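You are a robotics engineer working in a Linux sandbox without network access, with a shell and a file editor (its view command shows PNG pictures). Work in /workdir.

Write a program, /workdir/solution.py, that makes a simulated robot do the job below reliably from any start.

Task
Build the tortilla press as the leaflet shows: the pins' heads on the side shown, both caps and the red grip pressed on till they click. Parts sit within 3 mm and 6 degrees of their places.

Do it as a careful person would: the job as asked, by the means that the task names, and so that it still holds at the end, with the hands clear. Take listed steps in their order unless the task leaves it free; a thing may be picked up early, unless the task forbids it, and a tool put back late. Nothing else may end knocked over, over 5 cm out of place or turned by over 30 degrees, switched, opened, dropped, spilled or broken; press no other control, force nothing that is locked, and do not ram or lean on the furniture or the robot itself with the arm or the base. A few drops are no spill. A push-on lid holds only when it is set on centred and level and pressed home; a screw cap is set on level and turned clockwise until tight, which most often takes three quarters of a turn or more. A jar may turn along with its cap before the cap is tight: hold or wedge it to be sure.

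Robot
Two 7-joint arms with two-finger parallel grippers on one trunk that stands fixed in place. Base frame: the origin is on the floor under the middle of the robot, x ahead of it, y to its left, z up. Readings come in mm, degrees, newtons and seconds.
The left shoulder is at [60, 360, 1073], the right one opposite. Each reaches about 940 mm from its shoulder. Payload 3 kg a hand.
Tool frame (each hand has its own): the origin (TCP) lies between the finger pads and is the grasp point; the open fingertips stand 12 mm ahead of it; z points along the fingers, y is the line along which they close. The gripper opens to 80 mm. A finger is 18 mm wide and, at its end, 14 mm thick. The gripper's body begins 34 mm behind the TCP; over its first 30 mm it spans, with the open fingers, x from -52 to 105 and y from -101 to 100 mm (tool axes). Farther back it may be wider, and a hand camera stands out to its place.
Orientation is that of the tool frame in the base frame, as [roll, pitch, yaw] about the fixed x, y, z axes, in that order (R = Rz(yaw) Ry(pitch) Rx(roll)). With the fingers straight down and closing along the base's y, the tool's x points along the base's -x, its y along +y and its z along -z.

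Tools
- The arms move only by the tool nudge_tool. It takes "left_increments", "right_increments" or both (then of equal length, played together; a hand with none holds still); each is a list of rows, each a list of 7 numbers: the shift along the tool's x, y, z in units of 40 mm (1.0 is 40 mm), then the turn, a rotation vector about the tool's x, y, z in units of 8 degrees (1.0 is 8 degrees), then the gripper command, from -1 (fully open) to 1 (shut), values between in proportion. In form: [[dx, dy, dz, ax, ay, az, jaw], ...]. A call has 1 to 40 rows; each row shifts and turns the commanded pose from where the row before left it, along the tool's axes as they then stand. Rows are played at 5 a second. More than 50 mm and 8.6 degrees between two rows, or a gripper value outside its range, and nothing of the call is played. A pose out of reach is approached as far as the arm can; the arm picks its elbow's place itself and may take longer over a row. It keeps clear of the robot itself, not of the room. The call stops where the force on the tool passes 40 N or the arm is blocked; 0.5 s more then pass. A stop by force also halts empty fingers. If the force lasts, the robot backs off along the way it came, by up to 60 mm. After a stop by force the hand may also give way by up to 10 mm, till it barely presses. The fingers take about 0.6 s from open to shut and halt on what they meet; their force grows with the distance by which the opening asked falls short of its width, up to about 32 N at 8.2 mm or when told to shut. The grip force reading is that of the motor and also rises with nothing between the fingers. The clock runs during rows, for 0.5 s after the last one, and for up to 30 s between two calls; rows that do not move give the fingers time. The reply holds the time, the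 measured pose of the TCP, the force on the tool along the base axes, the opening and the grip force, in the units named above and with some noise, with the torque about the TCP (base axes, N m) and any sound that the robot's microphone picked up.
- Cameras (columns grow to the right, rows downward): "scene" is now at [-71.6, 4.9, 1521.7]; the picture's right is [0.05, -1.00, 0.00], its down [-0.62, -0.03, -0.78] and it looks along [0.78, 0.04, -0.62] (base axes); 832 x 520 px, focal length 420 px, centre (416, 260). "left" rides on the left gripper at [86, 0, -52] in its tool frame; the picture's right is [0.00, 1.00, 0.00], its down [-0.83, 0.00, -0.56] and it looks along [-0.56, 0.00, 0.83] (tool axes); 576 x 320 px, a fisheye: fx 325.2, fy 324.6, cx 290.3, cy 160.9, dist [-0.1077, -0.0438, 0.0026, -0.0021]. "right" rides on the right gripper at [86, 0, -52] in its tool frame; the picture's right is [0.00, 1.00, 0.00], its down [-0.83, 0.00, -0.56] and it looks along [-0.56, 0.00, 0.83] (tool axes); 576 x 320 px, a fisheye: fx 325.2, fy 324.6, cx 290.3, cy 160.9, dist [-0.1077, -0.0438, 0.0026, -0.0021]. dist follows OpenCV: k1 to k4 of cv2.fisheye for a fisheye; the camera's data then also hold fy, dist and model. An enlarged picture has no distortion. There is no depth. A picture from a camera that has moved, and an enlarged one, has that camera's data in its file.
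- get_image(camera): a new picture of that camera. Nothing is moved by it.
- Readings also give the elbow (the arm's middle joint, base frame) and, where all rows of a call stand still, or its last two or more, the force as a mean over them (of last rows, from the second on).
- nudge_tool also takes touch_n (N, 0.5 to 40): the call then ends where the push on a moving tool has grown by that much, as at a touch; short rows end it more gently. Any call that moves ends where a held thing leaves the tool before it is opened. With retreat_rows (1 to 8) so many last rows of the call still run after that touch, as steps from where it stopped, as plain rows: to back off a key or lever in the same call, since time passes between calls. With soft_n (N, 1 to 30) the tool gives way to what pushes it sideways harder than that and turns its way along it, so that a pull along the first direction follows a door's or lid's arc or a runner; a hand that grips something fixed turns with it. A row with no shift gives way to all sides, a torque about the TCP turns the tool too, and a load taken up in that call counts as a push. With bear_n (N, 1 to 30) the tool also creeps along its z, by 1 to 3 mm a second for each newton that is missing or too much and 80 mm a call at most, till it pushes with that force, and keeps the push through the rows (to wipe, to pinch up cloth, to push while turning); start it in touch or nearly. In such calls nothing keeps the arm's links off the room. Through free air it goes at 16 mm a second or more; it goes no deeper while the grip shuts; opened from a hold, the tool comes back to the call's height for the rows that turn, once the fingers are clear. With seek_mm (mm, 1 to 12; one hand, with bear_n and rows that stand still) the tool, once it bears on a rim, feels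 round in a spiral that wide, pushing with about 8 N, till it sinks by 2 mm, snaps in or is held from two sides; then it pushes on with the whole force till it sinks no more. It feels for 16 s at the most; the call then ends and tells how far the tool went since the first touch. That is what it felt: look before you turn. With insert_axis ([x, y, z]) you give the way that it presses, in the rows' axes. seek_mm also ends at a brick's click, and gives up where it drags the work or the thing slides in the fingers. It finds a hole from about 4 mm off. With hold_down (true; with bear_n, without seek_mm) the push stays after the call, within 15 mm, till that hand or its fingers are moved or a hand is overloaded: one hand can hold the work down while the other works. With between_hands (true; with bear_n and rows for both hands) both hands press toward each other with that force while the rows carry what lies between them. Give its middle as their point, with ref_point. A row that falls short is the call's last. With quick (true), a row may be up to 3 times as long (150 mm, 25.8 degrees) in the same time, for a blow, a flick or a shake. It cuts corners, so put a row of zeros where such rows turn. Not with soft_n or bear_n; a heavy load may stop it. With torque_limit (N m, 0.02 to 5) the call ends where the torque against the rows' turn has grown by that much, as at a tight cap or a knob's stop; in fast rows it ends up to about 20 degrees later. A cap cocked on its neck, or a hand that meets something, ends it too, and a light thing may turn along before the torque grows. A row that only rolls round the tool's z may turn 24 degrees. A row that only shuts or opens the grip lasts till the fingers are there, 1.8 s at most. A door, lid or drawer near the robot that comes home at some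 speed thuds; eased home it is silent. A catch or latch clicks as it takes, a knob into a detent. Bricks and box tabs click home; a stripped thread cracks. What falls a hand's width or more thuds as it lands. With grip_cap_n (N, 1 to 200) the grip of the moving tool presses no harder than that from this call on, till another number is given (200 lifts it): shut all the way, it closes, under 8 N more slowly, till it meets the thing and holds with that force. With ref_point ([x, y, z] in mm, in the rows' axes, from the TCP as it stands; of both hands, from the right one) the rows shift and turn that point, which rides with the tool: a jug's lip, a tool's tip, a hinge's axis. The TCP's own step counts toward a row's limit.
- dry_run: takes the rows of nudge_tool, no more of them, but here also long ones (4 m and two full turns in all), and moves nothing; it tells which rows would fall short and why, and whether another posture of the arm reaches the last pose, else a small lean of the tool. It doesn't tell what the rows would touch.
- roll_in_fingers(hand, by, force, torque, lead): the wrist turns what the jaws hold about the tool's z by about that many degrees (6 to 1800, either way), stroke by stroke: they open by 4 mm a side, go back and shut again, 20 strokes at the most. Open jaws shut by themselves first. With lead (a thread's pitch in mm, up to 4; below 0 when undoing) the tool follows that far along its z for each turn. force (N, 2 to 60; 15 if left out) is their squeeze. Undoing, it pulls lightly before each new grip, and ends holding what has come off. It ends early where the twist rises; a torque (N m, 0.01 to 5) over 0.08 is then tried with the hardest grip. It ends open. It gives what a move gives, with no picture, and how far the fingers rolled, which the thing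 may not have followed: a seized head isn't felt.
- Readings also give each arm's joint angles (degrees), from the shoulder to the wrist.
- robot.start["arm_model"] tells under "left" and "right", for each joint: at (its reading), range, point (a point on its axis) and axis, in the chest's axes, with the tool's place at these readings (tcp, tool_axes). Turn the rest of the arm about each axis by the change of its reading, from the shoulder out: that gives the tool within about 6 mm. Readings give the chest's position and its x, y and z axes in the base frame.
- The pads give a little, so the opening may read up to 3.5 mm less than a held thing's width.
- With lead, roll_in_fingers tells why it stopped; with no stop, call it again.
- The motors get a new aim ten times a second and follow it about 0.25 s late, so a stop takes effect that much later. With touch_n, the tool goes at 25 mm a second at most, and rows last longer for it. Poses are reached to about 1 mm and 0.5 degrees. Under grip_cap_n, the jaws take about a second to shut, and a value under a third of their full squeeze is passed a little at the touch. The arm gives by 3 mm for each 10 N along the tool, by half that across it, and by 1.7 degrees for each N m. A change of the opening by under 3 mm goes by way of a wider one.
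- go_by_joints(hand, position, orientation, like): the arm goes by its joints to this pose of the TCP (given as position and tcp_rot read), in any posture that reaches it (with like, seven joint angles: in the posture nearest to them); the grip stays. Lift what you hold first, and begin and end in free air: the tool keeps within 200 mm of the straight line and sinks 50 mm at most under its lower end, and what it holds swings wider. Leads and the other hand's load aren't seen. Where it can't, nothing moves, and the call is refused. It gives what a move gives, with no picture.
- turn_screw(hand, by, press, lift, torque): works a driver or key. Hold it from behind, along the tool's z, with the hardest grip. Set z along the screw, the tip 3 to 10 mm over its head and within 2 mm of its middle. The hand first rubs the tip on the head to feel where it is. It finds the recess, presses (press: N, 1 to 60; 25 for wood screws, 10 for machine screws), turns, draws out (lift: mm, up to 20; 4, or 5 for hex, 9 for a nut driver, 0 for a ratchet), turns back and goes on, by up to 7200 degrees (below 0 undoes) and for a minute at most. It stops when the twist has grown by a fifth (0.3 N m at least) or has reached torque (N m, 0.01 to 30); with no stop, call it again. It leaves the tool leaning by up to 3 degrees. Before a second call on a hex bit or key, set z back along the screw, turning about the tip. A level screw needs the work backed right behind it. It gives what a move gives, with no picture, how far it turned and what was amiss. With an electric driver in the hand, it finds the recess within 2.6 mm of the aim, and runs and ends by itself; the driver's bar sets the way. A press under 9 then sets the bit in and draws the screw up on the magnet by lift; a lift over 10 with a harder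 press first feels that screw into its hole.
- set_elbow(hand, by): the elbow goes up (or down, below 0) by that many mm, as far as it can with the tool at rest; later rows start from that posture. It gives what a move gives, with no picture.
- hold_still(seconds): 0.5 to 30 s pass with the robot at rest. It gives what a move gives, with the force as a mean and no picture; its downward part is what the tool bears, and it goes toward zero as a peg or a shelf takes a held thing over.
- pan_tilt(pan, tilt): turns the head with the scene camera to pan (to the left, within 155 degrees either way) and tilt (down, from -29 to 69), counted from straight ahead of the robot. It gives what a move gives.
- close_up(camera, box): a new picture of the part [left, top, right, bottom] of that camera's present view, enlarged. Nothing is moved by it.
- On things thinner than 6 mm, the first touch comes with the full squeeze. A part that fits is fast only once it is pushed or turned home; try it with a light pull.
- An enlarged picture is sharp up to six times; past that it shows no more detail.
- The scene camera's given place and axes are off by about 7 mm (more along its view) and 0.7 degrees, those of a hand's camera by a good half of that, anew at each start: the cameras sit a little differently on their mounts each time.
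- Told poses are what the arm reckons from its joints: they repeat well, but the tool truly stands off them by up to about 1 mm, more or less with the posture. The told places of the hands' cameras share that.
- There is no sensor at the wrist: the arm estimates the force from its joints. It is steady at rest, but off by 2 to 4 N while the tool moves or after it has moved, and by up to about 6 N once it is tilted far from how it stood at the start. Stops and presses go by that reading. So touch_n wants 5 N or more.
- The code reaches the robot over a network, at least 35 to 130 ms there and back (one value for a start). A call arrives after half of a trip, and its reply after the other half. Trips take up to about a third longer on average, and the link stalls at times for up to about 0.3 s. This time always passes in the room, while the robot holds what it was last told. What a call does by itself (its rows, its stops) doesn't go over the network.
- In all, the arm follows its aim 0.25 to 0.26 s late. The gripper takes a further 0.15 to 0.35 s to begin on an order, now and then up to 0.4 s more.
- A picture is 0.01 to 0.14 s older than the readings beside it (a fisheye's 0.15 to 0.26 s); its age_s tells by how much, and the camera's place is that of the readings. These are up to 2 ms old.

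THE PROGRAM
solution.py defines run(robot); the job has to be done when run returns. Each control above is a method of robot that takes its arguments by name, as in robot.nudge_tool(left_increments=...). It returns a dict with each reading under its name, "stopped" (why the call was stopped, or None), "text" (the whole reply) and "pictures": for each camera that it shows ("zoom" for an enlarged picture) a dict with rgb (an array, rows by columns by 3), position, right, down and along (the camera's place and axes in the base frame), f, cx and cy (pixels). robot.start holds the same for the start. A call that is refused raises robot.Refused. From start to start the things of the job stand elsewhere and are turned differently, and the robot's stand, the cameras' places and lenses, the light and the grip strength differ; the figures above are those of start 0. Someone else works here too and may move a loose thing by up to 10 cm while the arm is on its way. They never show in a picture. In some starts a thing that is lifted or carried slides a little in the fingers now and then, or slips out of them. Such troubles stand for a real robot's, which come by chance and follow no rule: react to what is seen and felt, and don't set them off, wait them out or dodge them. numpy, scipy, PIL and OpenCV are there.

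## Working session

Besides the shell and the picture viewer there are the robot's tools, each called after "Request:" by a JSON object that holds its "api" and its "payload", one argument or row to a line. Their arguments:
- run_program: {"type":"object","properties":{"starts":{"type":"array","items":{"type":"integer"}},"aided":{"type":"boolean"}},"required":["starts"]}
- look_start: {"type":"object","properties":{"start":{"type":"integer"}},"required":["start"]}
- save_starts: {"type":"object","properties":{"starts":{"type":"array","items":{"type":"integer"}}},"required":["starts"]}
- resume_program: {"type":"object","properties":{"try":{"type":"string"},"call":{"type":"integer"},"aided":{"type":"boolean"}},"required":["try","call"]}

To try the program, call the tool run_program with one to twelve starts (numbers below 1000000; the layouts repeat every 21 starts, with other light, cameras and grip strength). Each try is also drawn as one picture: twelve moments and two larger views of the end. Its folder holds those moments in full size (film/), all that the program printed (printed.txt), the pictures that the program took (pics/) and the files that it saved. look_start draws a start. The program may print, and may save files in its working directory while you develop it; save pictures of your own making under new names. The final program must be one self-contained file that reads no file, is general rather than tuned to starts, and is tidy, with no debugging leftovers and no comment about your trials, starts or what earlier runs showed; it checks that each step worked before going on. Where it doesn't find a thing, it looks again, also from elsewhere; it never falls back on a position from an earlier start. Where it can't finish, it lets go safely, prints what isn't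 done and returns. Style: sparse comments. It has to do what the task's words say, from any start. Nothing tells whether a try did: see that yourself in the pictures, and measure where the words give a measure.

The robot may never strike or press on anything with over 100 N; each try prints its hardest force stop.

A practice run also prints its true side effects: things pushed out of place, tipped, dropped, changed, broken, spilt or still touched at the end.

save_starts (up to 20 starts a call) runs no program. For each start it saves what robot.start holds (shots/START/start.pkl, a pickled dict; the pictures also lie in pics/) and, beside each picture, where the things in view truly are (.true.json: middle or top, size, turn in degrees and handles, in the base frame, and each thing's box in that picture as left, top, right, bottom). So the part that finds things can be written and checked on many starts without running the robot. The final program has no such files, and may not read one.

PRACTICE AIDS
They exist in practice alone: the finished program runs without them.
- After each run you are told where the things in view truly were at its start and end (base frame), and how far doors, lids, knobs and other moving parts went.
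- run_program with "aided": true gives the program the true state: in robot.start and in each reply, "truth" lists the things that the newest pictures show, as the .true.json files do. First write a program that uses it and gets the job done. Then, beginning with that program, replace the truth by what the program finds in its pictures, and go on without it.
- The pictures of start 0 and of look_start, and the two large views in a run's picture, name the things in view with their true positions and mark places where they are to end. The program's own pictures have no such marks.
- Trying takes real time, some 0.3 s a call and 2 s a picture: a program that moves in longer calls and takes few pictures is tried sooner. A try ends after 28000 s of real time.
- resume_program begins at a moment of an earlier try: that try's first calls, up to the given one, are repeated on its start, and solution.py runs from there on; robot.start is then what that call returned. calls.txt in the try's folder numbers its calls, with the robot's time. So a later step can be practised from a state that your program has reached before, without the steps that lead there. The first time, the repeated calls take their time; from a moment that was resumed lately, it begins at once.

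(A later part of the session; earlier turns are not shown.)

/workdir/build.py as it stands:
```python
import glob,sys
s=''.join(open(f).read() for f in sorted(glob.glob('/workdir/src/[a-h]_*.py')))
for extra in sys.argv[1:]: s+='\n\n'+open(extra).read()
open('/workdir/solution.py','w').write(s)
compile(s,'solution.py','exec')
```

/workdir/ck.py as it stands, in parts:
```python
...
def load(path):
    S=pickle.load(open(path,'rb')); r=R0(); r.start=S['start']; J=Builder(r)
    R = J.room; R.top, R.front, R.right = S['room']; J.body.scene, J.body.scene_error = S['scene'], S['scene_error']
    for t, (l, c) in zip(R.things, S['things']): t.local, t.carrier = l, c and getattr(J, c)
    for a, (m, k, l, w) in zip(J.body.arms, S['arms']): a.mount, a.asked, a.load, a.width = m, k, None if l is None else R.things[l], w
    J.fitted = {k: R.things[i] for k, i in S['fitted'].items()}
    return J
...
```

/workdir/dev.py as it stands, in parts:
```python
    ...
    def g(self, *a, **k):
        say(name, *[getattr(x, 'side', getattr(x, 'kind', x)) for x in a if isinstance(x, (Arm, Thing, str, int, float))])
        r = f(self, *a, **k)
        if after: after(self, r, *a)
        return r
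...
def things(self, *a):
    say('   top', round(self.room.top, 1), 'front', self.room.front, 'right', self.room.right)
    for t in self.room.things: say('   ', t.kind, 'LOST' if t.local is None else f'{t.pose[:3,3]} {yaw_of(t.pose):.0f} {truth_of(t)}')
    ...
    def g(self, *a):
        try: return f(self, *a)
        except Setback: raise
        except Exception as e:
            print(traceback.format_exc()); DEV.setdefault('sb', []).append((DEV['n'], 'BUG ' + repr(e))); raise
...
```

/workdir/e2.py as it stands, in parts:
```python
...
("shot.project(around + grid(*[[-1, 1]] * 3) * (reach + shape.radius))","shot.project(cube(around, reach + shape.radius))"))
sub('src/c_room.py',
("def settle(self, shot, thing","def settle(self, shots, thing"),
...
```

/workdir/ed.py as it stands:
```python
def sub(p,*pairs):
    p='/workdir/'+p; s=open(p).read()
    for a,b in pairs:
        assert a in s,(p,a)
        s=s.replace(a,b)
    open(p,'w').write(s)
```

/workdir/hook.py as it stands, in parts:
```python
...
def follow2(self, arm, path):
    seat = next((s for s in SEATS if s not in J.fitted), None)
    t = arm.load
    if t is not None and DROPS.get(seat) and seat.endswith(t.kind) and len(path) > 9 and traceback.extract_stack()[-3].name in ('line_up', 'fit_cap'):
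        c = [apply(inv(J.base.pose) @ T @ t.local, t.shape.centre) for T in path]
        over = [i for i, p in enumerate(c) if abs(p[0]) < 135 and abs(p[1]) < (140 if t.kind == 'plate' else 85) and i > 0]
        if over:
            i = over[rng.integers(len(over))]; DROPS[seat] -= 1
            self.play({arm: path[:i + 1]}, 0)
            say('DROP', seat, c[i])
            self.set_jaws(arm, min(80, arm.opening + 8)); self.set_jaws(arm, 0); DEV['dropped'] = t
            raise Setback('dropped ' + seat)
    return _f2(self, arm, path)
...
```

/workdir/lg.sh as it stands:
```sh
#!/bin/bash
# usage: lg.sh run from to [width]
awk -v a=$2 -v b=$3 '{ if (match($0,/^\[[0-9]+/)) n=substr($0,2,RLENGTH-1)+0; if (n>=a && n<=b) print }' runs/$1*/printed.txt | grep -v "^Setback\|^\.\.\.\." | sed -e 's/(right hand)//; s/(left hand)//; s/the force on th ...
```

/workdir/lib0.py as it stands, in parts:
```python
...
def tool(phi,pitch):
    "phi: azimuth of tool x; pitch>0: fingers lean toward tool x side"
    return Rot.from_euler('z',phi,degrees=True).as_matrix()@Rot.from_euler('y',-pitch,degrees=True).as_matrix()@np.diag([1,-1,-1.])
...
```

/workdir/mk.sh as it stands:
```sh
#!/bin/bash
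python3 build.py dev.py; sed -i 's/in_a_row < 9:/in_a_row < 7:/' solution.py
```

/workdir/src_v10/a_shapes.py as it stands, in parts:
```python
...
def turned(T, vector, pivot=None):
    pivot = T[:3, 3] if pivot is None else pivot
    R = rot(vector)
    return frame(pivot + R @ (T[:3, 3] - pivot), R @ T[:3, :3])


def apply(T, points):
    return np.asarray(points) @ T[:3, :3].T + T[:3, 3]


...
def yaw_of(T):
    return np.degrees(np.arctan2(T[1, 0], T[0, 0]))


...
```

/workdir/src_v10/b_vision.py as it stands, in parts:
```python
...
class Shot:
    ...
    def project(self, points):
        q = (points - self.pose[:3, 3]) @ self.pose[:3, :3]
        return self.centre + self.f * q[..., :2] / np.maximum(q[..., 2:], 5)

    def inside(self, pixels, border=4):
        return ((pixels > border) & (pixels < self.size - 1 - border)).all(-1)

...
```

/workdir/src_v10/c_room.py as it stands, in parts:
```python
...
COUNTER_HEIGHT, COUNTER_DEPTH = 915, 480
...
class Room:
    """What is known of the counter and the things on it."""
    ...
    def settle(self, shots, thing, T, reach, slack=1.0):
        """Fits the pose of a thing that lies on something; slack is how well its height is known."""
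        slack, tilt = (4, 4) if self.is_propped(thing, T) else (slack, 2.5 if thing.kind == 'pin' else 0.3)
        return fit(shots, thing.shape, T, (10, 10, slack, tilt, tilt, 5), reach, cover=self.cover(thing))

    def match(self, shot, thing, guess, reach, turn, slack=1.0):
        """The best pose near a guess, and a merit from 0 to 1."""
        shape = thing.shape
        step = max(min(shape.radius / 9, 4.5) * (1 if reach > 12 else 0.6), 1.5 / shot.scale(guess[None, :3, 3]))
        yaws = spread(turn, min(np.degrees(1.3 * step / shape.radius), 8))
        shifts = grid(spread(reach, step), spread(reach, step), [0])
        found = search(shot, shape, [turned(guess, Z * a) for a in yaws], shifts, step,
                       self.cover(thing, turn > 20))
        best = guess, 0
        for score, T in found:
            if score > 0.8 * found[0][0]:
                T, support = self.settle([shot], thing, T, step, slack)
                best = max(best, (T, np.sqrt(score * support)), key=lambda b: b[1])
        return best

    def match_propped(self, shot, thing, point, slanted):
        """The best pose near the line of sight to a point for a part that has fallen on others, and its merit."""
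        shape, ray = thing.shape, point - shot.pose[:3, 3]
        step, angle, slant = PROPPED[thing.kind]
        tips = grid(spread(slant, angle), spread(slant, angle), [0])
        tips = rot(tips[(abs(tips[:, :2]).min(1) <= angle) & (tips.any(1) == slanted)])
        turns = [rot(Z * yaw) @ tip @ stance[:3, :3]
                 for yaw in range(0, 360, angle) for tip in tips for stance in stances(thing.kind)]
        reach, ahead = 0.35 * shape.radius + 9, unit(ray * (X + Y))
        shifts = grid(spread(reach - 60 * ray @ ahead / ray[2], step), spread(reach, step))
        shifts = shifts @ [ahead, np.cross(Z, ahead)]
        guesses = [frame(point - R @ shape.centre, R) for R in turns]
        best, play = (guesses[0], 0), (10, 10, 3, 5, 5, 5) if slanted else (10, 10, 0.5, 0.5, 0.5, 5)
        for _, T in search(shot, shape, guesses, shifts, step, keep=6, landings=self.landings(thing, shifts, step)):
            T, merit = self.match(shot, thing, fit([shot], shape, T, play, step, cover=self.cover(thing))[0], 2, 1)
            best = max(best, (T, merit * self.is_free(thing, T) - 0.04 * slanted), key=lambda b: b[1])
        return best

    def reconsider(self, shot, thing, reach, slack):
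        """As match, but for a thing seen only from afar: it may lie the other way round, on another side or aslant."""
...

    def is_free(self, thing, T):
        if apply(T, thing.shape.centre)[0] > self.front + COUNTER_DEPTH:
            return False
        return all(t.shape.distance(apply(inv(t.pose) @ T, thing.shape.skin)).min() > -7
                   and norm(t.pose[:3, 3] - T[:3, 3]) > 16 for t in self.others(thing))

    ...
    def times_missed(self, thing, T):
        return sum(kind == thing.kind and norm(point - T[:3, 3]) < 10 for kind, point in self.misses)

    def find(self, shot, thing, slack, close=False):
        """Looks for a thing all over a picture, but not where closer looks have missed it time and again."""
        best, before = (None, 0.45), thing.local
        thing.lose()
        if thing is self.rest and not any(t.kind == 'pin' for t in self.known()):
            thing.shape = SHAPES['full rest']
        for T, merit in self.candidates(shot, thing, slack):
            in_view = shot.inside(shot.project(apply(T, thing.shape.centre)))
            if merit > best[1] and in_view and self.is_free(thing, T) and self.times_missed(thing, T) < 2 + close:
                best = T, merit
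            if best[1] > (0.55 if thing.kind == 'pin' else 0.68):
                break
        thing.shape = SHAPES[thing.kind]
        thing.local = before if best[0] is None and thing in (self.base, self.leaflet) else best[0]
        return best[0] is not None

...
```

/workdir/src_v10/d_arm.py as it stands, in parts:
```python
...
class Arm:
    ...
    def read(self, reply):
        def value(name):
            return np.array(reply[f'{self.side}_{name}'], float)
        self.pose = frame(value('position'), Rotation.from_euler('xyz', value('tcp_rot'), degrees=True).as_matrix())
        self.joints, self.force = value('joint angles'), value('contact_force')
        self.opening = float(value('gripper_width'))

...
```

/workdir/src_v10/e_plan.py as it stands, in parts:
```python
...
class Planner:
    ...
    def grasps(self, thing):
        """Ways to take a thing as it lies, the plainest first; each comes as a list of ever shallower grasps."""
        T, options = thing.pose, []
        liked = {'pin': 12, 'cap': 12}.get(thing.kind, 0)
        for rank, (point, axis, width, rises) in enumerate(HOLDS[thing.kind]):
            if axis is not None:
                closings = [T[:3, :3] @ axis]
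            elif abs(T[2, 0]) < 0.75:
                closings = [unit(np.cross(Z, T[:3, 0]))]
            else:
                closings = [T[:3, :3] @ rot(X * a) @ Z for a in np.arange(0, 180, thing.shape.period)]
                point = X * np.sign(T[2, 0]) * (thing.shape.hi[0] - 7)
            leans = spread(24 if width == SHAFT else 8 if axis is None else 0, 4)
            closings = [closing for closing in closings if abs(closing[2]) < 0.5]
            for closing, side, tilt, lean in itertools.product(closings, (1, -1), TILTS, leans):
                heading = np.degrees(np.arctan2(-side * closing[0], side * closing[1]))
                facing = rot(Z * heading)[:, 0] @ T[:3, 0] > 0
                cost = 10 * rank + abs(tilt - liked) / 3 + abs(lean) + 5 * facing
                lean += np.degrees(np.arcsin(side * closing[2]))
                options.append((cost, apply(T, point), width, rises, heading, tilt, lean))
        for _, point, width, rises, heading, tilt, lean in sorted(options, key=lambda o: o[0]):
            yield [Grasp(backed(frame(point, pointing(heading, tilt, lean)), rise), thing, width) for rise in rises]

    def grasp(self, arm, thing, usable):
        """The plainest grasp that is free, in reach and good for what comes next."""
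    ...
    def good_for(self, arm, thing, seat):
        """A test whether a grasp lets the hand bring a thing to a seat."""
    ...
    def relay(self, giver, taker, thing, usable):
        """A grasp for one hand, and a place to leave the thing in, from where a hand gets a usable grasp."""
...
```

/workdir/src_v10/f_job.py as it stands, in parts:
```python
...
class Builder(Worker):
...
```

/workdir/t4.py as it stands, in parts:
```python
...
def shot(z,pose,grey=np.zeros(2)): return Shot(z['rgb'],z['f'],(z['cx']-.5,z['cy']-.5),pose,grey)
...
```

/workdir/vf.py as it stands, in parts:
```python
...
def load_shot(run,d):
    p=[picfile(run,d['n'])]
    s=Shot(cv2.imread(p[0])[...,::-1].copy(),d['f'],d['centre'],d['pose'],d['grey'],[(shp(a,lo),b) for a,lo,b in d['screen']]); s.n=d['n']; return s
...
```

View /workdir/pics/a.png

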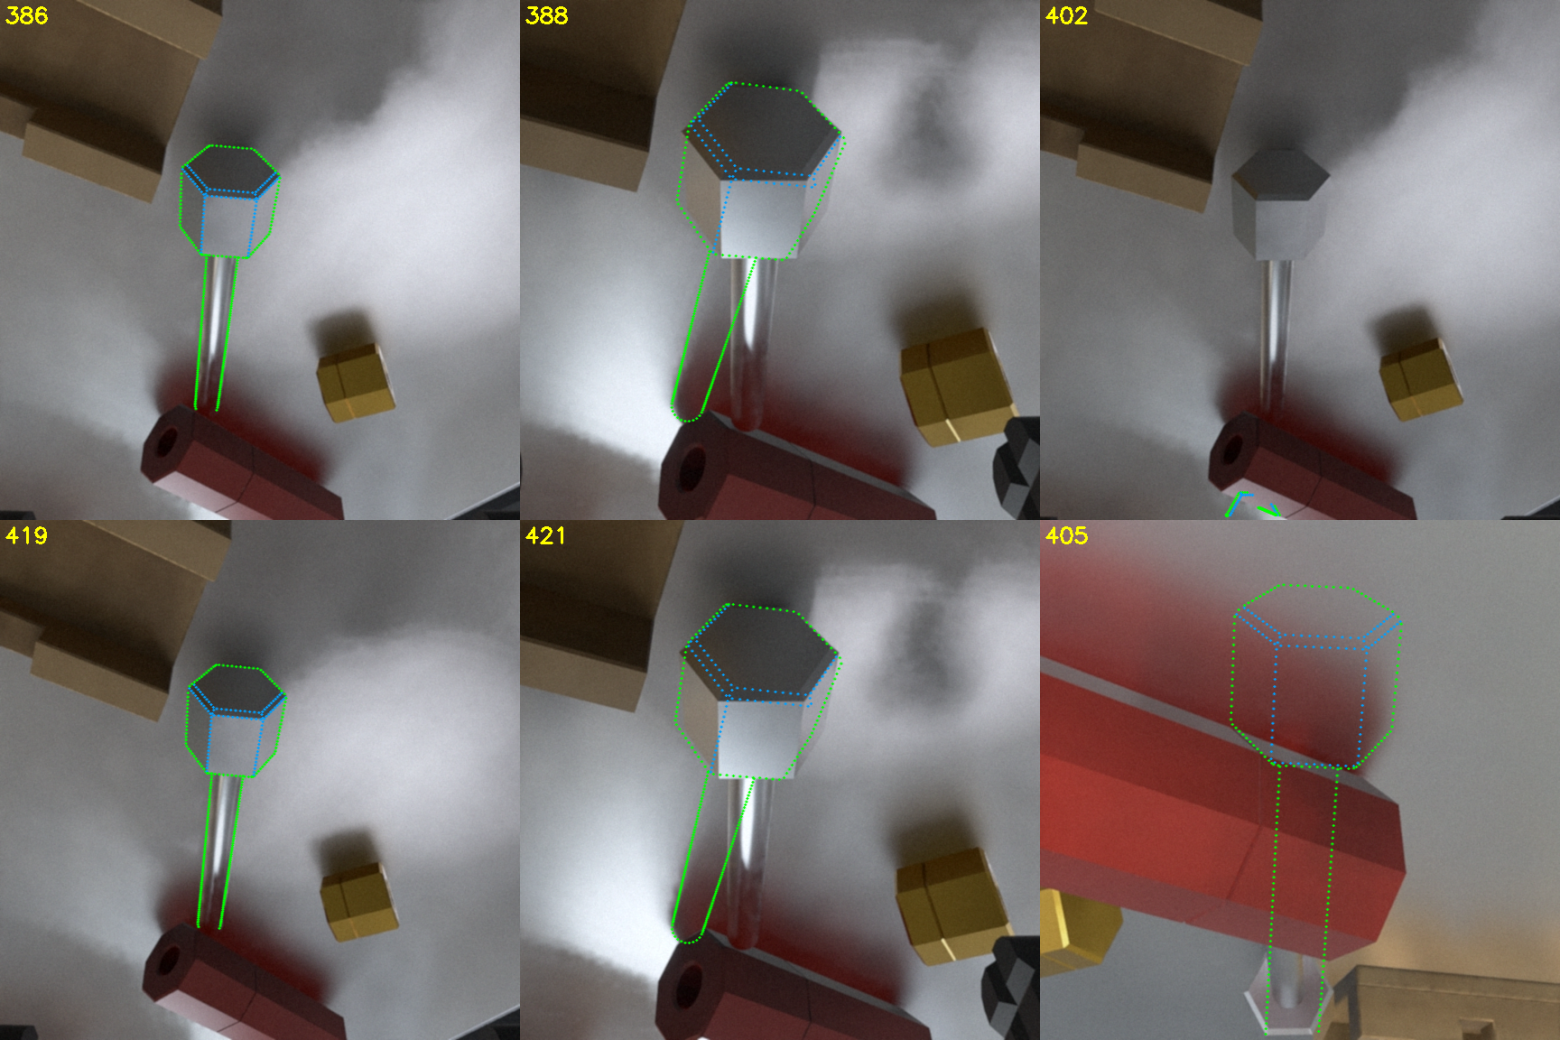

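```bash
cd /workdir; python3 - <<'E'
from ed import sub
sub('src/c_room.py',("""        best = guess, 0
        for score, T in found:
            if score > 0.8 * found[0][0]:
                T, support = self.settle([shot], thing, T, step, slack)
                best = max(best, (T, np.sqrt(score * support)), key=lambda b: b[1])
        return best
""","""
        def best_of(starts, blur):
            fits = ((self.settle([shot], thing, T, blur, slack), score) for score, T in starts)
            return max(((T, np.sqrt(score * support)) for (T, support), score in fits), key=lambda f: f[1])

        top = found[0][0]
        T, merit = best_of([f for f in found if f[0] >= 0.8 * top], step)
        if thing.kind == 'pin' and merit < 0.7 and 3 < turn < 30:
            # The shaft mirrors the counter, so that its edges may be fainter than others beside it.
            fan = [turned(T, Z * a, apply(T, X * -40)) for a in (-12, -8, -4, 0, 4, 8, 12)]
            T, merit = best_of([(top, U) for U in [guess, *fan]], 1.2)
        return T, merit
"""),("""            best = max(best, (T, merit * self.is_free(thing, T) - 0.04 * slanted), key=lambda b: b[1])
""","""            if self.is_plausible(shot, thing, T):
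                best = max(best, (T, merit - 0.04 * slanted), key=lambda b: b[1])
"""),("""    def is_free(self, thing, T):
        if apply(T, thing.shape.centre)[0] > self.front + COUNTER_DEPTH:
            return False
""","""    def is_plausible(self, shot, thing, T):
        \"\"\"Whether a pose is in view, before the wall and clear of the other things.\"\"\"
        middle = apply(T, thing.shape.centre)
        if middle[0] > self.front + COUNTER_DEPTH or not shot.inside(shot.project(middle)):
            return False
"""),("""            in_view = shot.inside(shot.project(apply(T, thing.shape.centre)))
            if merit > best[1] and in_view and self.is_free(thing, T) and self.times_missed(thing, T) < 2 + close:
""","""            if merit > best[1] and self.is_plausible(shot, thing, T) and self.times_missed(thing, T) < 2 + close:
"""))
E
grep -n is_free src/*.py; cat > pn.py <<'E'
from vf import *
import re
run='runs/046_start15'; F=fits(run); L=open(run+'/printed.txt').read()
S=pickle.load(open(run+'/ck_high_pin_383.pkl','rb'))
R=Room(); R.top,R.front,R.right=S['room']
for t,(l,c) in zip(R.things,S['things']): t.local,t.carrier=l,(R.base if c=='base' else None)
pin=[t for t in R.things if t.kind=='pin' and t.carrier is None][0]; pin.handled=True
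far=pin.local; good=None
for n,reach in [(int(a)+1,int(b)) for a,b in re.findall(r'\[(\d+) \d+s\] inspect right pin (\d+)',L) if int(a)>380]:
    s=load_shot(run,[d for f in F for d in f['shots'] if d['n']==n][0])
    pin.local=far if reach>5 else good
    T,m=R.reconsider(s,pin,reach,0.7) if reach>5 else R.match(s,pin,pin.pose,5,5,0.7)
    if good is None: good=T
    print(n,reach,round(m,2),T[:3,3],round(yaw_of(T),1))
E
python3 pn.py; ./lg.sh 046_start18 28 44 170 | grep -v "match\|^\[[0-9]* [0-9]*s\] \(leaflet\|lever\|grip\|rest\|top\|cap\|pin\|block\) "; python3 vf.py 046_start18 $(grep "inspect .* plate" runs/046_start18/printed.txt | sed -n 3p | tr -d '[' | awk '{print $1+1}')
```

```text
386 14 0.69 [ 671.15 -258.16  922.07] 117.8
388 5 0.71 [ 671.35 -258.54  922.69] 118.1
402 14 0.71 [ 671.06 -258.06  921.93] 117.9
405 5 0.7 [ 673.76 -262.29  922.13] 118.9
419 14 0.71 [ 671.09 -258.04  922.06] 117.9
421 5 0.68 [ 671.63 -258.51  922.46] 118.0
[28 54s] SETBACK dropped plate
[28 54s] free_hands
[28 54s] SETBACK the plate has slipped out of the hand
[30 59s] go_by_joints [ 67.3 27.7 -47.7 86.8 18. 62.3 -16.7] like [ 0.6 24.3 35.4 86.5 -21.9 63.2 5.5] got [ 1.1 24.1 34.8 86.6 -21.7 63.1 5.3]
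[31 63s] overview
[35 63s] base [810.5 -20.8 915.6] -6 err [2.2 0.1 1.8] yaw 0 tilt 0
[35 63s] plate [775.6 74.7 957.1] -14 err [0.6 0.9 0.7] yaw -0 tilt 30
[35 63s] STEP plate cpu 89
[35 63s] locate plate
[36 98s] inspect left plate 25 0.7
[39 98s] -> [775. 73.4 956.7] -14.4 err [ 0. -0.5 0.4] yaw -0 tilt 30
[39 98s] locate plate
[40 102s] inspect left plate 25 0.7
[43 102s] -> [774.9 73.4 957. ] -14.4 err [-0.1 -0.5 0.7] yaw -0 tilt 30
[43 102s] draw_out
[43 102s] make_room plate
[43 102s] draw_out
[43 102s] make_room plate
[43 102s] SETBACK there is no way to bring the plate to its place
[43 102s] free_hands
[44 119s] overview
```

View /workdir/pics/a.png

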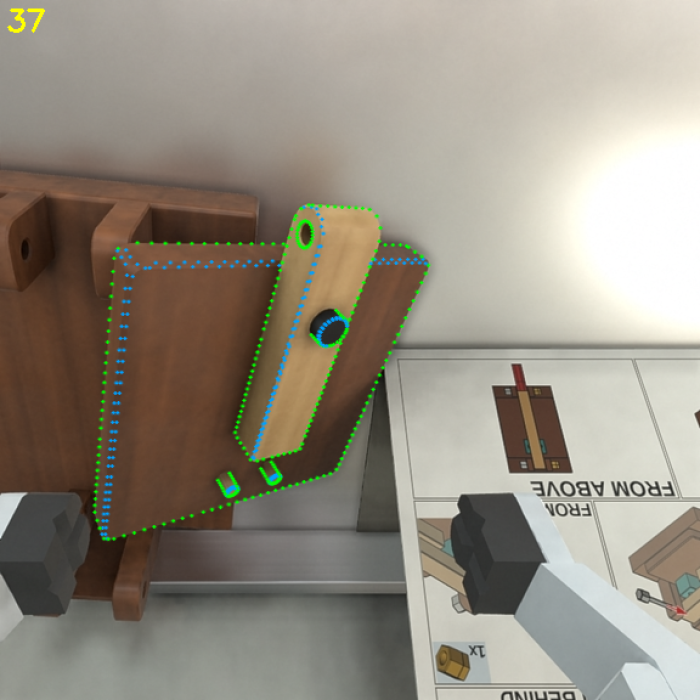

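```bash
cd /workdir; sed -i 's/if abs(closing\[2\]) < 0.5\]/if abs(closing[2]) < 0.7]/' src/e_plan.py; cat > pl.py <<'E'
from vf import *
S=pickle.load(open(sys.argv[1],'rb'))
class Rb: start=S['start']
J=Builder(Rb); R=J.room; R.top,R.front,R.right=S['room']
for t,(l,c) in zip(R.things,S['things']): t.local,t.carrier=l,(R.base if c=='base' else None)
t=R.plate; print(t.pose)
for c in (2,0):
  J.plan.caution=c
  for arm in J.body.arms:
    u=J.plan.good_for(arm,t,'plate'); g=J.plan.grasp(arm,t,u); g2=J.plan.grasp(arm,t,lambda g:True)
    print(c,arm.side,g and g.tool[:3].ravel(),'|',g2 and g2.tool[:3,3], [J.plan.relay(giver,arm,t,u) is not None for giver in J.body.arms])
E
ls runs/046_start18/ck*; python3 pl.py runs/046_start18/ck_plate_48.pkl
```

```text
runs/046_start18/ck_plate_12.pkl
runs/046_start18/ck_plate_126.pkl
runs/046_start18/ck_plate_165.pkl
runs/046_start18/ck_plate_202.pkl
runs/046_start18/ck_plate_35.pkl
runs/046_start18/ck_plate_48.pkl
runs/046_start18/ck_plate_87.pkl
[[  0.97   0.22   0.12 774.88]
 [ -0.25   0.84   0.48  73.39]
 [  0.    -0.5    0.87 957.03]
 [  0.     0.     0.     1.  ]]
2 left None | None [False, False]
2 right None | None [False, False]
0 left None | None [False, False]
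0 right None | None [False, False]
```

```bash
cd /workdir; sed -i "s/if abs(p\[0\]) < 135 and abs(p\[1\]) < (140 if t.kind == 'plate' else 85) and i > 0\]/if i > 3]/" hook.py; grep -n "over =" hook.py; echo "{'low pin':2,'low cap':0.5,'high pin':2,'high cap':0.5,'grip':0.6, 'block':0.3,'lever':0.5}" > odds.cfg; sed -i "s/print((' ' \* 199 + '\\\\n') \* 12); say('END'/print(('.' * 199 + '\\\\n') * 12); say('END'/" dev.py; ./mk.sh
```

```text
11:        over = [i for i, p in enumerate(c) if i > 3]
```

Request:
{"api": "run_program", "payload": {
  "starts": [15,19,0,2,5,8],
  "aided": true
}}

```text
start 15: the program ran to its end; ended at 1847 s after 707 calls; force stops 0; side effects: press cap0 on the floor; picture: runs/047_start15/film.png
truly, at the start (base frame, mm): press base middle [755.0, 22.0, 970.0], turned 5.0 degrees; top plate middle [644.0, 267.0, 940.0], turned -69.0 degrees; pressure block middle [664.0, 503.0, 930.0], turned -172.0 degrees; press lever middle [759.0, -127.0, 926.0], turned 179.0 degrees; pivot pin middle [720.0, -308.0, 930.0], turned 102.0 degrees; pivot pin middle [774.0, -296.0, 930.0], turned 102.0 degrees; lever grip middle [617.0, -197.0, 929.0], turned 165.0 degrees; pin cap middle [621.0, -260.0, 924.0], turned -35.0 degrees; pin cap middle [573.0, -279.0, 924.0], turned -6.0 degrees; pin rest middle [750.0, -315.0, 923.0], turned -78.0 degrees; tortilla press leaflet middle [885.0, 365.0, 1048.0], turned -89.0 degrees
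truly, at the end (base frame, mm): press base middle [640.0, 77.0, 970.0], turned 3.0 degrees; top plate middle [622.0, 75.0, 973.0], turned 3.0 degrees; pressure block middle [694.0, 79.0, 983.0], turned 3.0 degrees; press lever middle [629.0, 76.0, 1009.0], turned 4.0 degrees; pivot pin middle [531.0, 67.0, 977.0], turned 3.0 degrees; pivot pin middle [745.0, 77.0, 1008.0], turned 3.0 degrees; lever grip middle [616.0, -198.0, 929.0], turned 167.0 degrees; pin cap middle [485.0, -70.0, 9.0], turned -42.0 degrees; pin cap middle [528.0, 114.0, 977.0], turned -177.0 degrees
truly, parts that move: wrap drawer slides from 0 (shut) to 357 (open) mm: 0 at the start, 0 to 0 on the way, 0 at the end; baking tool drawer slides from 0 (shut) to 357 (open) mm: 0 at the start, 0 to 0 on the way, 0 at the end

.......................................................................................................................................................................................................
.......................................................................................................................................................................................................
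.......................................................................................................................................................................................................
.......................................................................................................................................................................................................
.......................................................................................................................................................................................................
.......................................................................................................................................................................................................
.......................................................................................................................................................................................................
.......................................................................................................................................................................................................

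[707 1846s] END 6 ['134 dropped low pin', '134 the pin has slipped out of the hand', '161 dropped low pin', '161 the pin has slipped out of the hand', '226 dropped low cap', '226 the cap has slipped out of the hand', '249 the cap has slipped out of the hand', '320 dropped block', '320 the block has slipped out of the hand', '347 the block has slipped out of the hand', '409 dropped lever', '409 the lever has slipped out of the hand', '499 dropped high pin', '499 the pin has slipped out of the hand', '536 dropped high pin', '536 the pin has slipped out of the hand', '623 dropped high cap', '623 the cap has slipped out of the hand', '638 the cap is not where it was', '650 the cap is not where it was', '664 the cap is not where it was', '678 the cap is not where it was', '692 the cap is not where it was', '706 the cap is not where it was'] pp 1.1 lp 1.1 lc 1.0 bb 0.9 ll 0.5 hp 2.6 cpu 945

start 19: the program ran to its end; ended at 2495 s after 636 calls; force stops 0; side effects: press grip on the floor; picture: runs/047_start19/film.png
truly, at the start (base frame, mm): press base middle [768.0, 24.0, 970.0], turned 3.0 degrees; top plate middle [643.0, 291.0, 940.0], turned -89.0 degrees; pressure block middle [641.0, 530.0, 930.0], turned -176.0 degrees; press lever middle [714.0, -117.0, 926.0], turned 175.0 degrees; pivot pin middle [830.0, -298.0, 930.0], turned 98.0 degrees; pivot pin middle [885.0, -290.0, 930.0], turned 98.0 degrees; lever grip middle [707.0, -221.0, 929.0], turned 155.0 degrees; pin cap middle [542.0, -250.0, 924.0], turned 34.0 degrees; pin cap middle [619.0, -281.0, 924.0], turned -12.0 degrees; pin rest middle [860.0, -308.0, 923.0], turned -82.0 degrees
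truly, at the end (base frame, mm): press base middle [648.0, 69.0, 970.0], turned -2.0 degrees; top plate middle [630.0, 70.0, 973.0], turned -2.0 degrees; pressure block middle [702.0, 67.0, 983.0], turned -2.0 degrees; press lever middle [637.0, 70.0, 1009.0], turned -2.0 degrees; pivot pin middle [538.0, 70.0, 977.0], turned 178.0 degrees; pivot pin middle [753.0, 63.0, 1008.0], turned -2.0 degrees; lever grip middle [452.0, 75.0, 14.0], turned 179.0 degrees; pin cap middle [540.0, 116.0, 977.0], turned -2.0 degrees; pin cap middle [754.0, 110.0, 1008.0], turned -2.0 degrees
truly, parts that move: wrap drawer slides from 0 (shut) to 357 (open) mm: 0 at the start, 0 to 0 on the way, 0 at the end; baking tool drawer slides from 0 (shut) to 357 (open) mm: 0 at the start, 0 to 0 on the way, 0 at the end
.........................................................................................................
.......................................................................................................................................................................................................
.......................................................................................................................................................................................................
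.......................................................................................................................................................................................................
.......................................................................................................................................................................................................
.......................................................................................................................................................................................................
.......................................................................................................................................................................................................
.......................................................................................................................................................................................................
.......................................................................................................................................................................................................
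.......................................................................................................................................................................................................

[636 2494s] END 7 ['96 dropped low pin', '96 the pin has slipped out of the hand', '140 dropped low pin', '140 the pin has slipped out of the hand', '310 dropped high pin', '310 the pin has slipped out of the hand', '339 dropped high pin', '339 the pin has slipped out of the hand', '447 dropped grip', '447 the grip has slipped out of the hand', '483 no grip is to be seen', '516 no grip is to be seen', '549 no grip is to be seen', '578 the grip is not where it was', '603 the grip is not where it was', '635 no grip is to be seen'] pp 0.4 lp 0.8 lc 0.6 bb 0.3 ll 0.7 hp 0.8 hc 1.3 cpu 1587

start 0: the program ran to its end; ended at 1204 s after 596 calls; force stops 0; side effects: none; picture: runs/047_start0/film.png
truly, at the start (base frame, mm): press base middle [703.0, -32.0, 970.0], turned 178.0 degrees; top plate middle [627.0, 227.0, 940.0], turned -2.0 degrees; pressure block middle [666.0, 412.0, 930.0], turned 157.0 degrees; press lever middle [718.0, -171.0, 926.0], turned -174.0 degrees; pivot pin middle [788.0, -319.0, 930.0], turned 62.0 degrees; pivot pin middle [838.0, -345.0, 930.0], turned 62.0 degrees; lever grip middle [742.0, -232.0, 929.0], turned -178.0 degrees; pin cap middle [580.0, -319.0, 924.0], turned -16.0 degrees; pin cap middle [551.0, -361.0, 924.0], turned 18.0 degrees; tortilla press leaflet middle [882.0, 303.0, 1048.0], turned -90.0 degrees
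truly, at the end (base frame, mm): press base middle [642.0, 25.0, 970.0], turned 1.0 degrees; top plate middle [624.0, 26.0, 973.0], turned 1.0 degrees; pressure block middle [696.0, 27.0, 983.0], turned 0.0 degrees; press lever middle [632.0, 26.0, 1009.0], turned 0.0 degrees; pivot pin middle [748.0, 23.0, 1008.0], turned -179.0 degrees; pivot pin middle [533.0, 21.0, 977.0], turned 1.0 degrees; lever grip middle [490.0, 24.0, 1009.0], turned 106.0 degrees; pin cap middle [747.0, 70.0, 1008.0], turned 1.0 degrees; pin cap middle [532.0, 67.0, 977.0], turned 1.0 degrees
truly, parts that move: wrap drawer slides from 0 (shut) to 357 (open) mm: 0 at the start, 0 to 0 on the way, 0 at the end; baking tool drawer slides from 0 (shut) to 357 (open) mm: 0 at the start, 0 to 0 on the way, 0 at the end
.......................................................................................................................
.......................................................................................................................................................................................................
.......................................................................................................................................................................................................
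.......................................................................................................................................................................................................
.......................................................................................................................................................................................................
.......................................................................................................................................................................................................
.......................................................................................................................................................................................................
.......................................................................................................................................................................................................
.......................................................................................................................................................................................................
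.......................................................................................................................................................................................................

[596 1204s] END 8 ['101 dropped low pin', '101 the pin has slipped out of the hand', '127 dropped low pin', '127 the pin has slipped out of the hand', '167 the cap is not where it was', '248 dropped block', '316 dropped lever', '316 the lever has slipped out of the hand', '371 dropped high pin', '371 the pin has slipped out of the hand', '414 dropped high pin', '414 the pin has slipped out of the hand', '515 the grip has slipped out of the hand', '544 dropped grip', '544 the grip has slipped out of the hand'] pp 1.2 lp 0.4 lc 0.4 bb 1.4 ll 1.4 hp 0.8 hc 0.4 gg 0.9 cpu 151

start 2: the program ran to its end; ended at 824 s after 427 calls; force stops 0; side effects: none; picture: runs/047_start2/film.png
truly, at the start (base frame, mm): press base middle [725.0, 70.0, 970.0], turned 173.0 degrees; top plate middle [674.0, 335.0, 940.0], turned -94.0 degrees; pressure block middle [544.0, 447.0, 930.0], turned -178.0 degrees; press lever middle [727.0, -71.0, 926.0], turned 180.0 degrees; pivot pin middle [838.0, -155.0, 930.0], turned 83.0 degrees; pivot pin middle [893.0, -162.0, 930.0], turned 83.0 degrees; lever grip middle [710.0, -132.0, 929.0], turned -164.0 degrees; pin cap middle [684.0, -242.0, 924.0], turned -15.0 degrees; pin cap middle [535.0, -163.0, 924.0], turned -6.0 degrees; pin rest middle [864.0, -172.0, 923.0], turned -97.0 degrees; tortilla press leaflet middle [879.0, 410.0, 1048.0], turned -90.0 degrees
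truly, at the end (base frame, mm): press base middle [651.0, 108.0, 970.0], turned 1.0 degrees; top plate middle [633.0, 107.0, 973.0], turned 0.0 degrees; pressure block middle [704.0, 107.0, 983.0], turned 0.0 degrees; press lever middle [681.0, -107.0, 931.0], turned -70.0 degrees; pivot pin middle [845.0, -116.0, 930.0], turned 172.0 degrees; pivot pin middle [542.0, 104.0, 977.0], turned -179.0 degrees; lever grip middle [715.0, -139.0, 929.0], turned -149.0 degrees; pin cap middle [541.0, 150.0, 977.0], turned 0.0 degrees; pin cap middle [600.0, -53.0, 924.0], turned -13.0 degrees
truly, parts that move: wrap drawer slides from 0 (shut) to 357 (open) mm: 0 at the start, 0 to 0 on the way, 0 at the end; baking tool drawer slides from 0 (shut) to 357 (open) mm: 0 at the start, 0 to 0 on the way, 0 at the end
.........................
.......................................................................................................................................................................................................
.......................................................................................................................................................................................................
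.......................................................................................................................................................................................................
.......................................................................................................................................................................................................
.......................................................................................................................................................................................................
.......................................................................................................................................................................................................
.......................................................................................................................................................................................................
.......................................................................................................................................................................................................
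.......................................................................................................................................................................................................

[427 824s] END 4 ['80 the fingers did not close on the pin', '105 dropped low pin', '105 the pin has slipped out of the hand', '149 dropped low pin', '149 the pin has slipped out of the hand', '200 dropped low cap', '200 the cap has slipped out of the hand', '315 dropped lever', '315 the lever has slipped out of the hand', '336 there is no way to bring the lever to its pl', '354 there is no way to bring the lever to its pl', '372 there is no way to bring the lever to its pl', '390 there is no way to bring the lever to its pl', '408 there is no way to bring the lever to its pl', '426 there is no way to bring the lever to its pl'] pp 0.8 lp 0.3 lc 0.5 bb 1.8 cpu 195

start 5: the program ran to its end; ended at 1199 s after 607 calls; force stops 0; side effects: none; picture: runs/047_start5/film.png
truly, at the start (base frame, mm): press base middle [752.0, 78.0, 970.0], turned 1.0 degrees; top plate middle [645.0, 376.0, 940.0], turned -92.0 degrees; pressure block middle [645.0, 601.0, 930.0], turned -135.0 degrees; press lever middle [754.0, -52.0, 926.0], turned 179.0 degrees; pivot pin middle [811.0, -146.0, 930.0], turned 50.0 degrees; pivot pin middle [854.0, -182.0, 930.0], turned 50.0 degrees; lever grip middle [584.0, -158.0, 929.0], turned 171.0 degrees; pin cap middle [540.0, -86.0, 924.0], turned -16.0 degrees; pin cap middle [609.0, -309.0, 924.0], turned -29.0 degrees; tortilla press leaflet middle [861.0, 392.0, 1048.0], turned -89.0 degrees; pin rest middle [824.0, -174.0, 923.0], turned -130.0 degrees
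truly, at the end (base frame, mm): press base middle [648.0, 91.0, 970.0], turned 0.0 degrees; top plate middle [632.0, 89.0, 973.0], turned 0.0 degrees; pressure block middle [704.0, 89.0, 983.0], turned 0.0 degrees; press lever middle [637.0, 91.0, 1009.0], turned 3.0 degrees; pivot pin middle [754.0, 88.0, 1008.0], turned -180.0 degrees; pivot pin middle [540.0, 87.0, 977.0], turned 0.0 degrees; lever grip middle [495.0, 90.0, 1009.0], turned 89.0 degrees; pin cap middle [540.0, 134.0, 977.0], turned -180.0 degrees; pin cap middle [754.0, 135.0, 1008.0], turned -180.0 degrees
truly, parts that move: wrap drawer slides from 0 (shut) to 357 (open) mm: 0 at the start, 0 to 0 on the way, 0 at the end; baking tool drawer slides from 0 (shut) to 357 (open) mm: 0 at the start, 0 to 0 on the way, 0 at the end
...............................
.......................................................................................................................................................................................................
.......................................................................................................................................................................................................
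.......................................................................................................................................................................................................
.......................................................................................................................................................................................................
.......................................................................................................................................................................................................
.......................................................................................................................................................................................................
.......................................................................................................................................................................................................
.......................................................................................................................................................................................................
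.......................................................................................................................................................................................................

[607 1199s] END 8 ['65 dropped low pin', '65 the pin has slipped out of the hand', '91 dropped low pin', '91 the pin has slipped out of the hand', '140 dropped low cap', '140 the cap has slipped out of the hand', '191 the block is not where it was', '255 the lever has slipped out of the hand', '326 dropped high pin', '326 the pin has slipped out of the hand', '352 dropped high pin', '352 the pin has slipped out of the hand', '430 dropped high cap', '430 the cap has slipped out of the hand', '469 the cap has slipped out of the hand', '559 dropped grip', '559 the grip has slipped out of the hand'] pp 2.7 lp 1.2 lc 1.6 bb 3.3 ll 0.2 hp 1.1 hc 1.2 gg 0.7 cpu 169

start 8: the program ran to its end; ended at 2634 s after 779 calls; force stops 0; side effects: press grip on the floor; picture: runs/047_start8/film.png
truly, at the start (base frame, mm): press base middle [766.0, 23.0, 970.0], turned 171.0 degrees; top plate middle [696.0, 296.0, 940.0], turned -99.0 degrees; pressure block middle [624.0, 499.0, 930.0], turned -60.0 degrees; press lever middle [759.0, -110.0, 926.0], turned -180.0 degrees; pivot pin middle [751.0, -293.0, 930.0], turned 58.0 degrees; pivot pin middle [798.0, -322.0, 930.0], turned 58.0 degrees; lever grip middle [784.0, -199.0, 929.0], turned 171.0 degrees; pin cap middle [608.0, -186.0, 924.0], turned 5.0 degrees; pin cap middle [675.0, -217.0, 924.0], turned -21.0 degrees; pin rest middle [767.0, -319.0, 923.0], turned -122.0 degrees
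truly, at the end (base frame, mm): press base middle [690.0, 159.0, 970.0], turned -6.0 degrees; top plate middle [673.0, 162.0, 973.0], turned -7.0 degrees; pressure block middle [743.0, 153.0, 983.0], turned 173.0 degrees; press lever middle [679.0, 161.0, 1009.0], turned -7.0 degrees; pivot pin middle [795.0, 145.0, 1008.0], turned -6.0 degrees; pivot pin middle [581.0, 168.0, 977.0], turned -6.0 degrees; lever grip middle [630.0, 187.0, 42.0], turned 7.0 degrees; pin cap middle [799.0, 191.0, 1008.0], turned -6.0 degrees; pin cap middle [586.0, 214.0, 977.0], turned 174.0 degrees
truly, parts that move: wrap drawer slides from 0 (shut) to 357 (open) mm: 0 at the start, 0 to 0 on the way, 0 at the end; baking tool drawer slides from 0 (shut) to 357 (open) mm: 0 at the start, 0 to 0 on the way, 0 at the end
.............................................................................................................................................................................................
.......................................................................................................................................................................................................
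.......................................................................................................................................................................................................
.......................................................................................................................................................................................................
.......................................................................................................................................................................................................
.......................................................................................................................................................................................................
.......................................................................................................................................................................................................
.......................................................................................................................................................................................................

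[779 2634s] END 7 ['110 dropped low pin', '110 the pin has slipped out of the hand', '126 the right hand did not get to its place (Non', '128 the right hand did not get to its place (Non', '152 dropped low pin', '152 the pin has slipped out of the hand', '232 the cap has slipped out of the hand', '255 the cap has slipped out of the hand', '292 the cap is not where it was', '351 the block has slipped out of the hand', '417 the lever has slipped out of the hand', '475 dropped high pin', '475 the pin has slipped out of the hand', '501 dropped high pin', '501 the pin has slipped out of the hand', '601 dropped grip', '601 the grip has slipped out of the hand', '636 no grip is to be seen', '668 no grip is to be seen', '697 the grip is out of reach', '712 the grip is not where it was', '745 no grip is to be seen', '778 the grip is out of reach'] pp 1.3 lp 0.2 lc 0.3 bb 0.5 ll 0.9 hp 0.9 hc 0.4 cpu 1962
```

```bash
cd /workdir; grep -h "DROP \|LANDED" runs/047_start{15,19,8,2}/printed.txt | grep -i "grip\|high cap\|lever" | cut -c1-150; echo; for r in runs/0[34]*; do grep -h "left the tool" $r/printed.txt | grep -c "nudge\|^Setback" >/dev/null && echo -n "$(basename $r): " && grep -h "^Setback.*left the tool" $r/printed.txt | wc -l; done | awk '$2>0' | tr '\n' ' '; echo; ls -d runs/0[34]* | wc -l
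```

```text
[407 739s] DROP lever [ 35.9 -69.8 158.5]
[419 754s] LANDED lever [(array([ 39., -69.,  65.]), -41.0, 90)] found [ 34.9 -70.4  65.5]
[621 1289s] DROP high cap [  7.4  72.4 157.3]
[445 911s] DROP grip [-195.9    0.2   94. ]
[459 957s] LANDED grip [(array([-198.,    1., -901.]), 179.0, 90)] found None
[599 1191s] DROP grip [-195.8    0.3  109.7]
[613 1236s] LANDED grip [(array([ -63.,   19., -874.]), 7.0, 0)] found None
[313 687s] DROP lever [  20.  -179.2   81.7]
[327 708s] LANDED lever [(array([  29., -216.,   16.]), -70.0, 90)] found [  26.9 -215.7   16.4]

032_start45: 4 032_start55: 5 032_start61: 2 032_start64: 2 032_start67: 3 032_start69: 2 034_start61: 2 034_start70: 1 034_start71: 1 034_start73: 1 034_start77: 1 039_start81: 1 039_start84: 1 039_start86: 2 040_start93: 1 040_start94: 4 040_start98: 2 040_start99: 2 041_start105: 1 041_start107: 1 041_start109: 1 041_start114: 3 045_start15: 1 046_start15: 1 047_start0: 1 047_start15: 2 047_start5: 2 047_start8: 4 
108
```

```bash
cd /workdir; grep "error block\|error plate\|straighten\|correct\|STEP" runs/047_start5/printed.txt | tail -22 | cut -c1-170; echo; ./lg.sh 047_start2 315 337 150 | grep -v "match\|fit \|measure\| error \|^\[[0-9]* [0-9]*s\] \(leaflet\|rest\|top\|cap\|pin\|block\|plate\) "; python3 vf.py 047_start2 $(grep "inspect .* lever 25" runs/047_start2/printed.txt | sed -n 2p | tr -d '[' | awk '{print $1+1}')
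```

```text
[364 656s]    error plate True [ 1.3 -1.2 -0. ] 0.4947239080629949 err [-0.1  1.2  0.1] yaw -0 tilt 0 | base err [0.4 0.5 1.6] yaw 0 tilt 0
[364 656s]    error block True [ 1.1 -1.3  0. ] 0.12286875094327744 err [-0.6  1.6  0.1] yaw 1 tilt 0 | base err [0.4 0.5 1.6] yaw 0 tilt 0
[364 656s] STEP high pin cpu 75
[400 806s] STEP high cap cpu 137
[440 883s]    error plate True [ 1.3 -1.4 -0. ] 0.6901566321253142 err [-0.1  1.1 -0. ] yaw -0 tilt 0 | base err [0.4 0.7 1.6] yaw 1 tilt 0
[440 883s]    error block True [ 1.1 -1.8  0. ] 0.14851479182835825 err [0.4 1.3 0.1] yaw 0 tilt 0 | base err [0.4 0.7 1.6] yaw 1 tilt 0
[440 883s] STEP high cap cpu 145
[478 958s]    error plate True [ 1.5 -1.  -0. ] 0.5496870255876158 err [ 0.1  1.7 -0.2] yaw -0 tilt 0 | base err [0.4 0.8 1.3] yaw 0 tilt 0
[478 958s]    error block True [ 1.2 -1.2  0. ] 0.09970900630644723 err [ 0.6  2.  -0.2] yaw 1 tilt 0 | base err [0.4 0.8 1.3] yaw 0 tilt 0
[478 958s] STEP high cap cpu 153
[538 1077s] STEP grip cpu 158
[542 1085s]    error plate True [ 1.6 -1.4 -0. ] 0.4951500402766049 err [0.  1.  0.2] yaw -0 tilt 0 | base err [0.2 0.6 1.8] yaw 0 tilt 0
[542 1085s]    error block True [ 1.5 -1.7  0. ] 0.1035120685939258 err [-0.4  1.3  0.3] yaw 0 tilt 0 | base err [0.2 0.6 1.8] yaw 0 tilt 0
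[571 1132s]    error plate True [ 1.3 -1.9 -0. ] 0.5221581664816863 err [0.2 1.1 0. ] yaw -0 tilt 0 | base err [0.7 1.1 1.6] yaw 0 tilt 0
[571 1132s]    error block True [ 1.1 -2.1  0. ] 0.09614764757420291 err [-0.3  1.4  0.1] yaw 0 tilt 0 | base err [0.7 1.1 1.6] yaw 0 tilt 0
[571 1132s] STEP grip cpu 164
[575 1135s]    error plate True [ 1.4 -1.6 -0. ] 0.5162473010578814 err [0.  1.  0.2] yaw -0 tilt 0 | base err [0.4 0.7 1.8] yaw 0 tilt 0
[575 1135s]    error block True [ 1.5 -1.8  0. ] 0.119679388076333 err [-0.2  1.3  0.5] yaw 0 tilt 0 | base err [0.4 0.7 1.8] yaw 0 tilt 0
[597 1180s] straighten right grip
[601 1185s] correct grip
[606 1193s]    error plate True [ 1.6 -1.9 -0. ] 0.5475457269004335 err [-0.   1.1 -0.1] yaw -0 tilt 0 | base err [0.1 1.1 1.5] yaw 0 tilt 0
[606 1193s]    error block True [ 1.6 -2.   0. ] 0.04735672810484899 err [-0.4  1.5  0.1] yaw 0 tilt 0 | base err [0.1 1.1 1.5] yaw 0 tilt 0

[315 691s] SETBACK dropped lever
[315 691s] free_hands
[315 691s] SETBACK the lever has slipped out of the hand
[315 691s] let_go right
[318 698s] overview
[322 698s] base [650.7 107.5 915.9] 1 err [-0.5 -0.5 2.1] yaw -0 tilt 0
[322 698s] lever [ 679.1 -106.8 931.2] 20 err [-1.9 0.2 0.2] yaw 0 tilt 90
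[322 698s] grip [ 712.8 -138.9 929.2] 31 err [-2.2 0.1 0.2] yaw 0 tilt 90
[322 698s] review
[322 698s] locate base
[323 708s] inspect left base 25 0.7
[326 708s] -> [649.7 108.6 915.1] 0.6 err [-1. 0.6 1.3] yaw -0 tilt 0
[327 708s] LANDED lever [(array([ 29., -216., 16.]), -70.0, 90)] found [ 26.9 -215.7 16.4]
[327 708s] STEP lever cpu 166
[327 708s] locate lever
[329 717s] inspect right lever 25 0.7
[332 717s] -> [ 680.3 -106.8 931.2] 19.9 err [-0.7 0.2 0.2] yaw -0 tilt 90
[332 717s] locate lever
[333 718s] inspect right lever 25 0.7
[336 718s] -> [ 680.3 -106.9 931.5] 20.0 err [-0.7 0.1 0.5] yaw 0 tilt 90
[336 718s] draw_out
[336 718s] make_room lever
[336 718s] draw_out
[336 718s] make_room lever
[336 718s] SETBACK there is no way to bring the lever to its place
[336 718s] free_hands
[337 724s] overview
```

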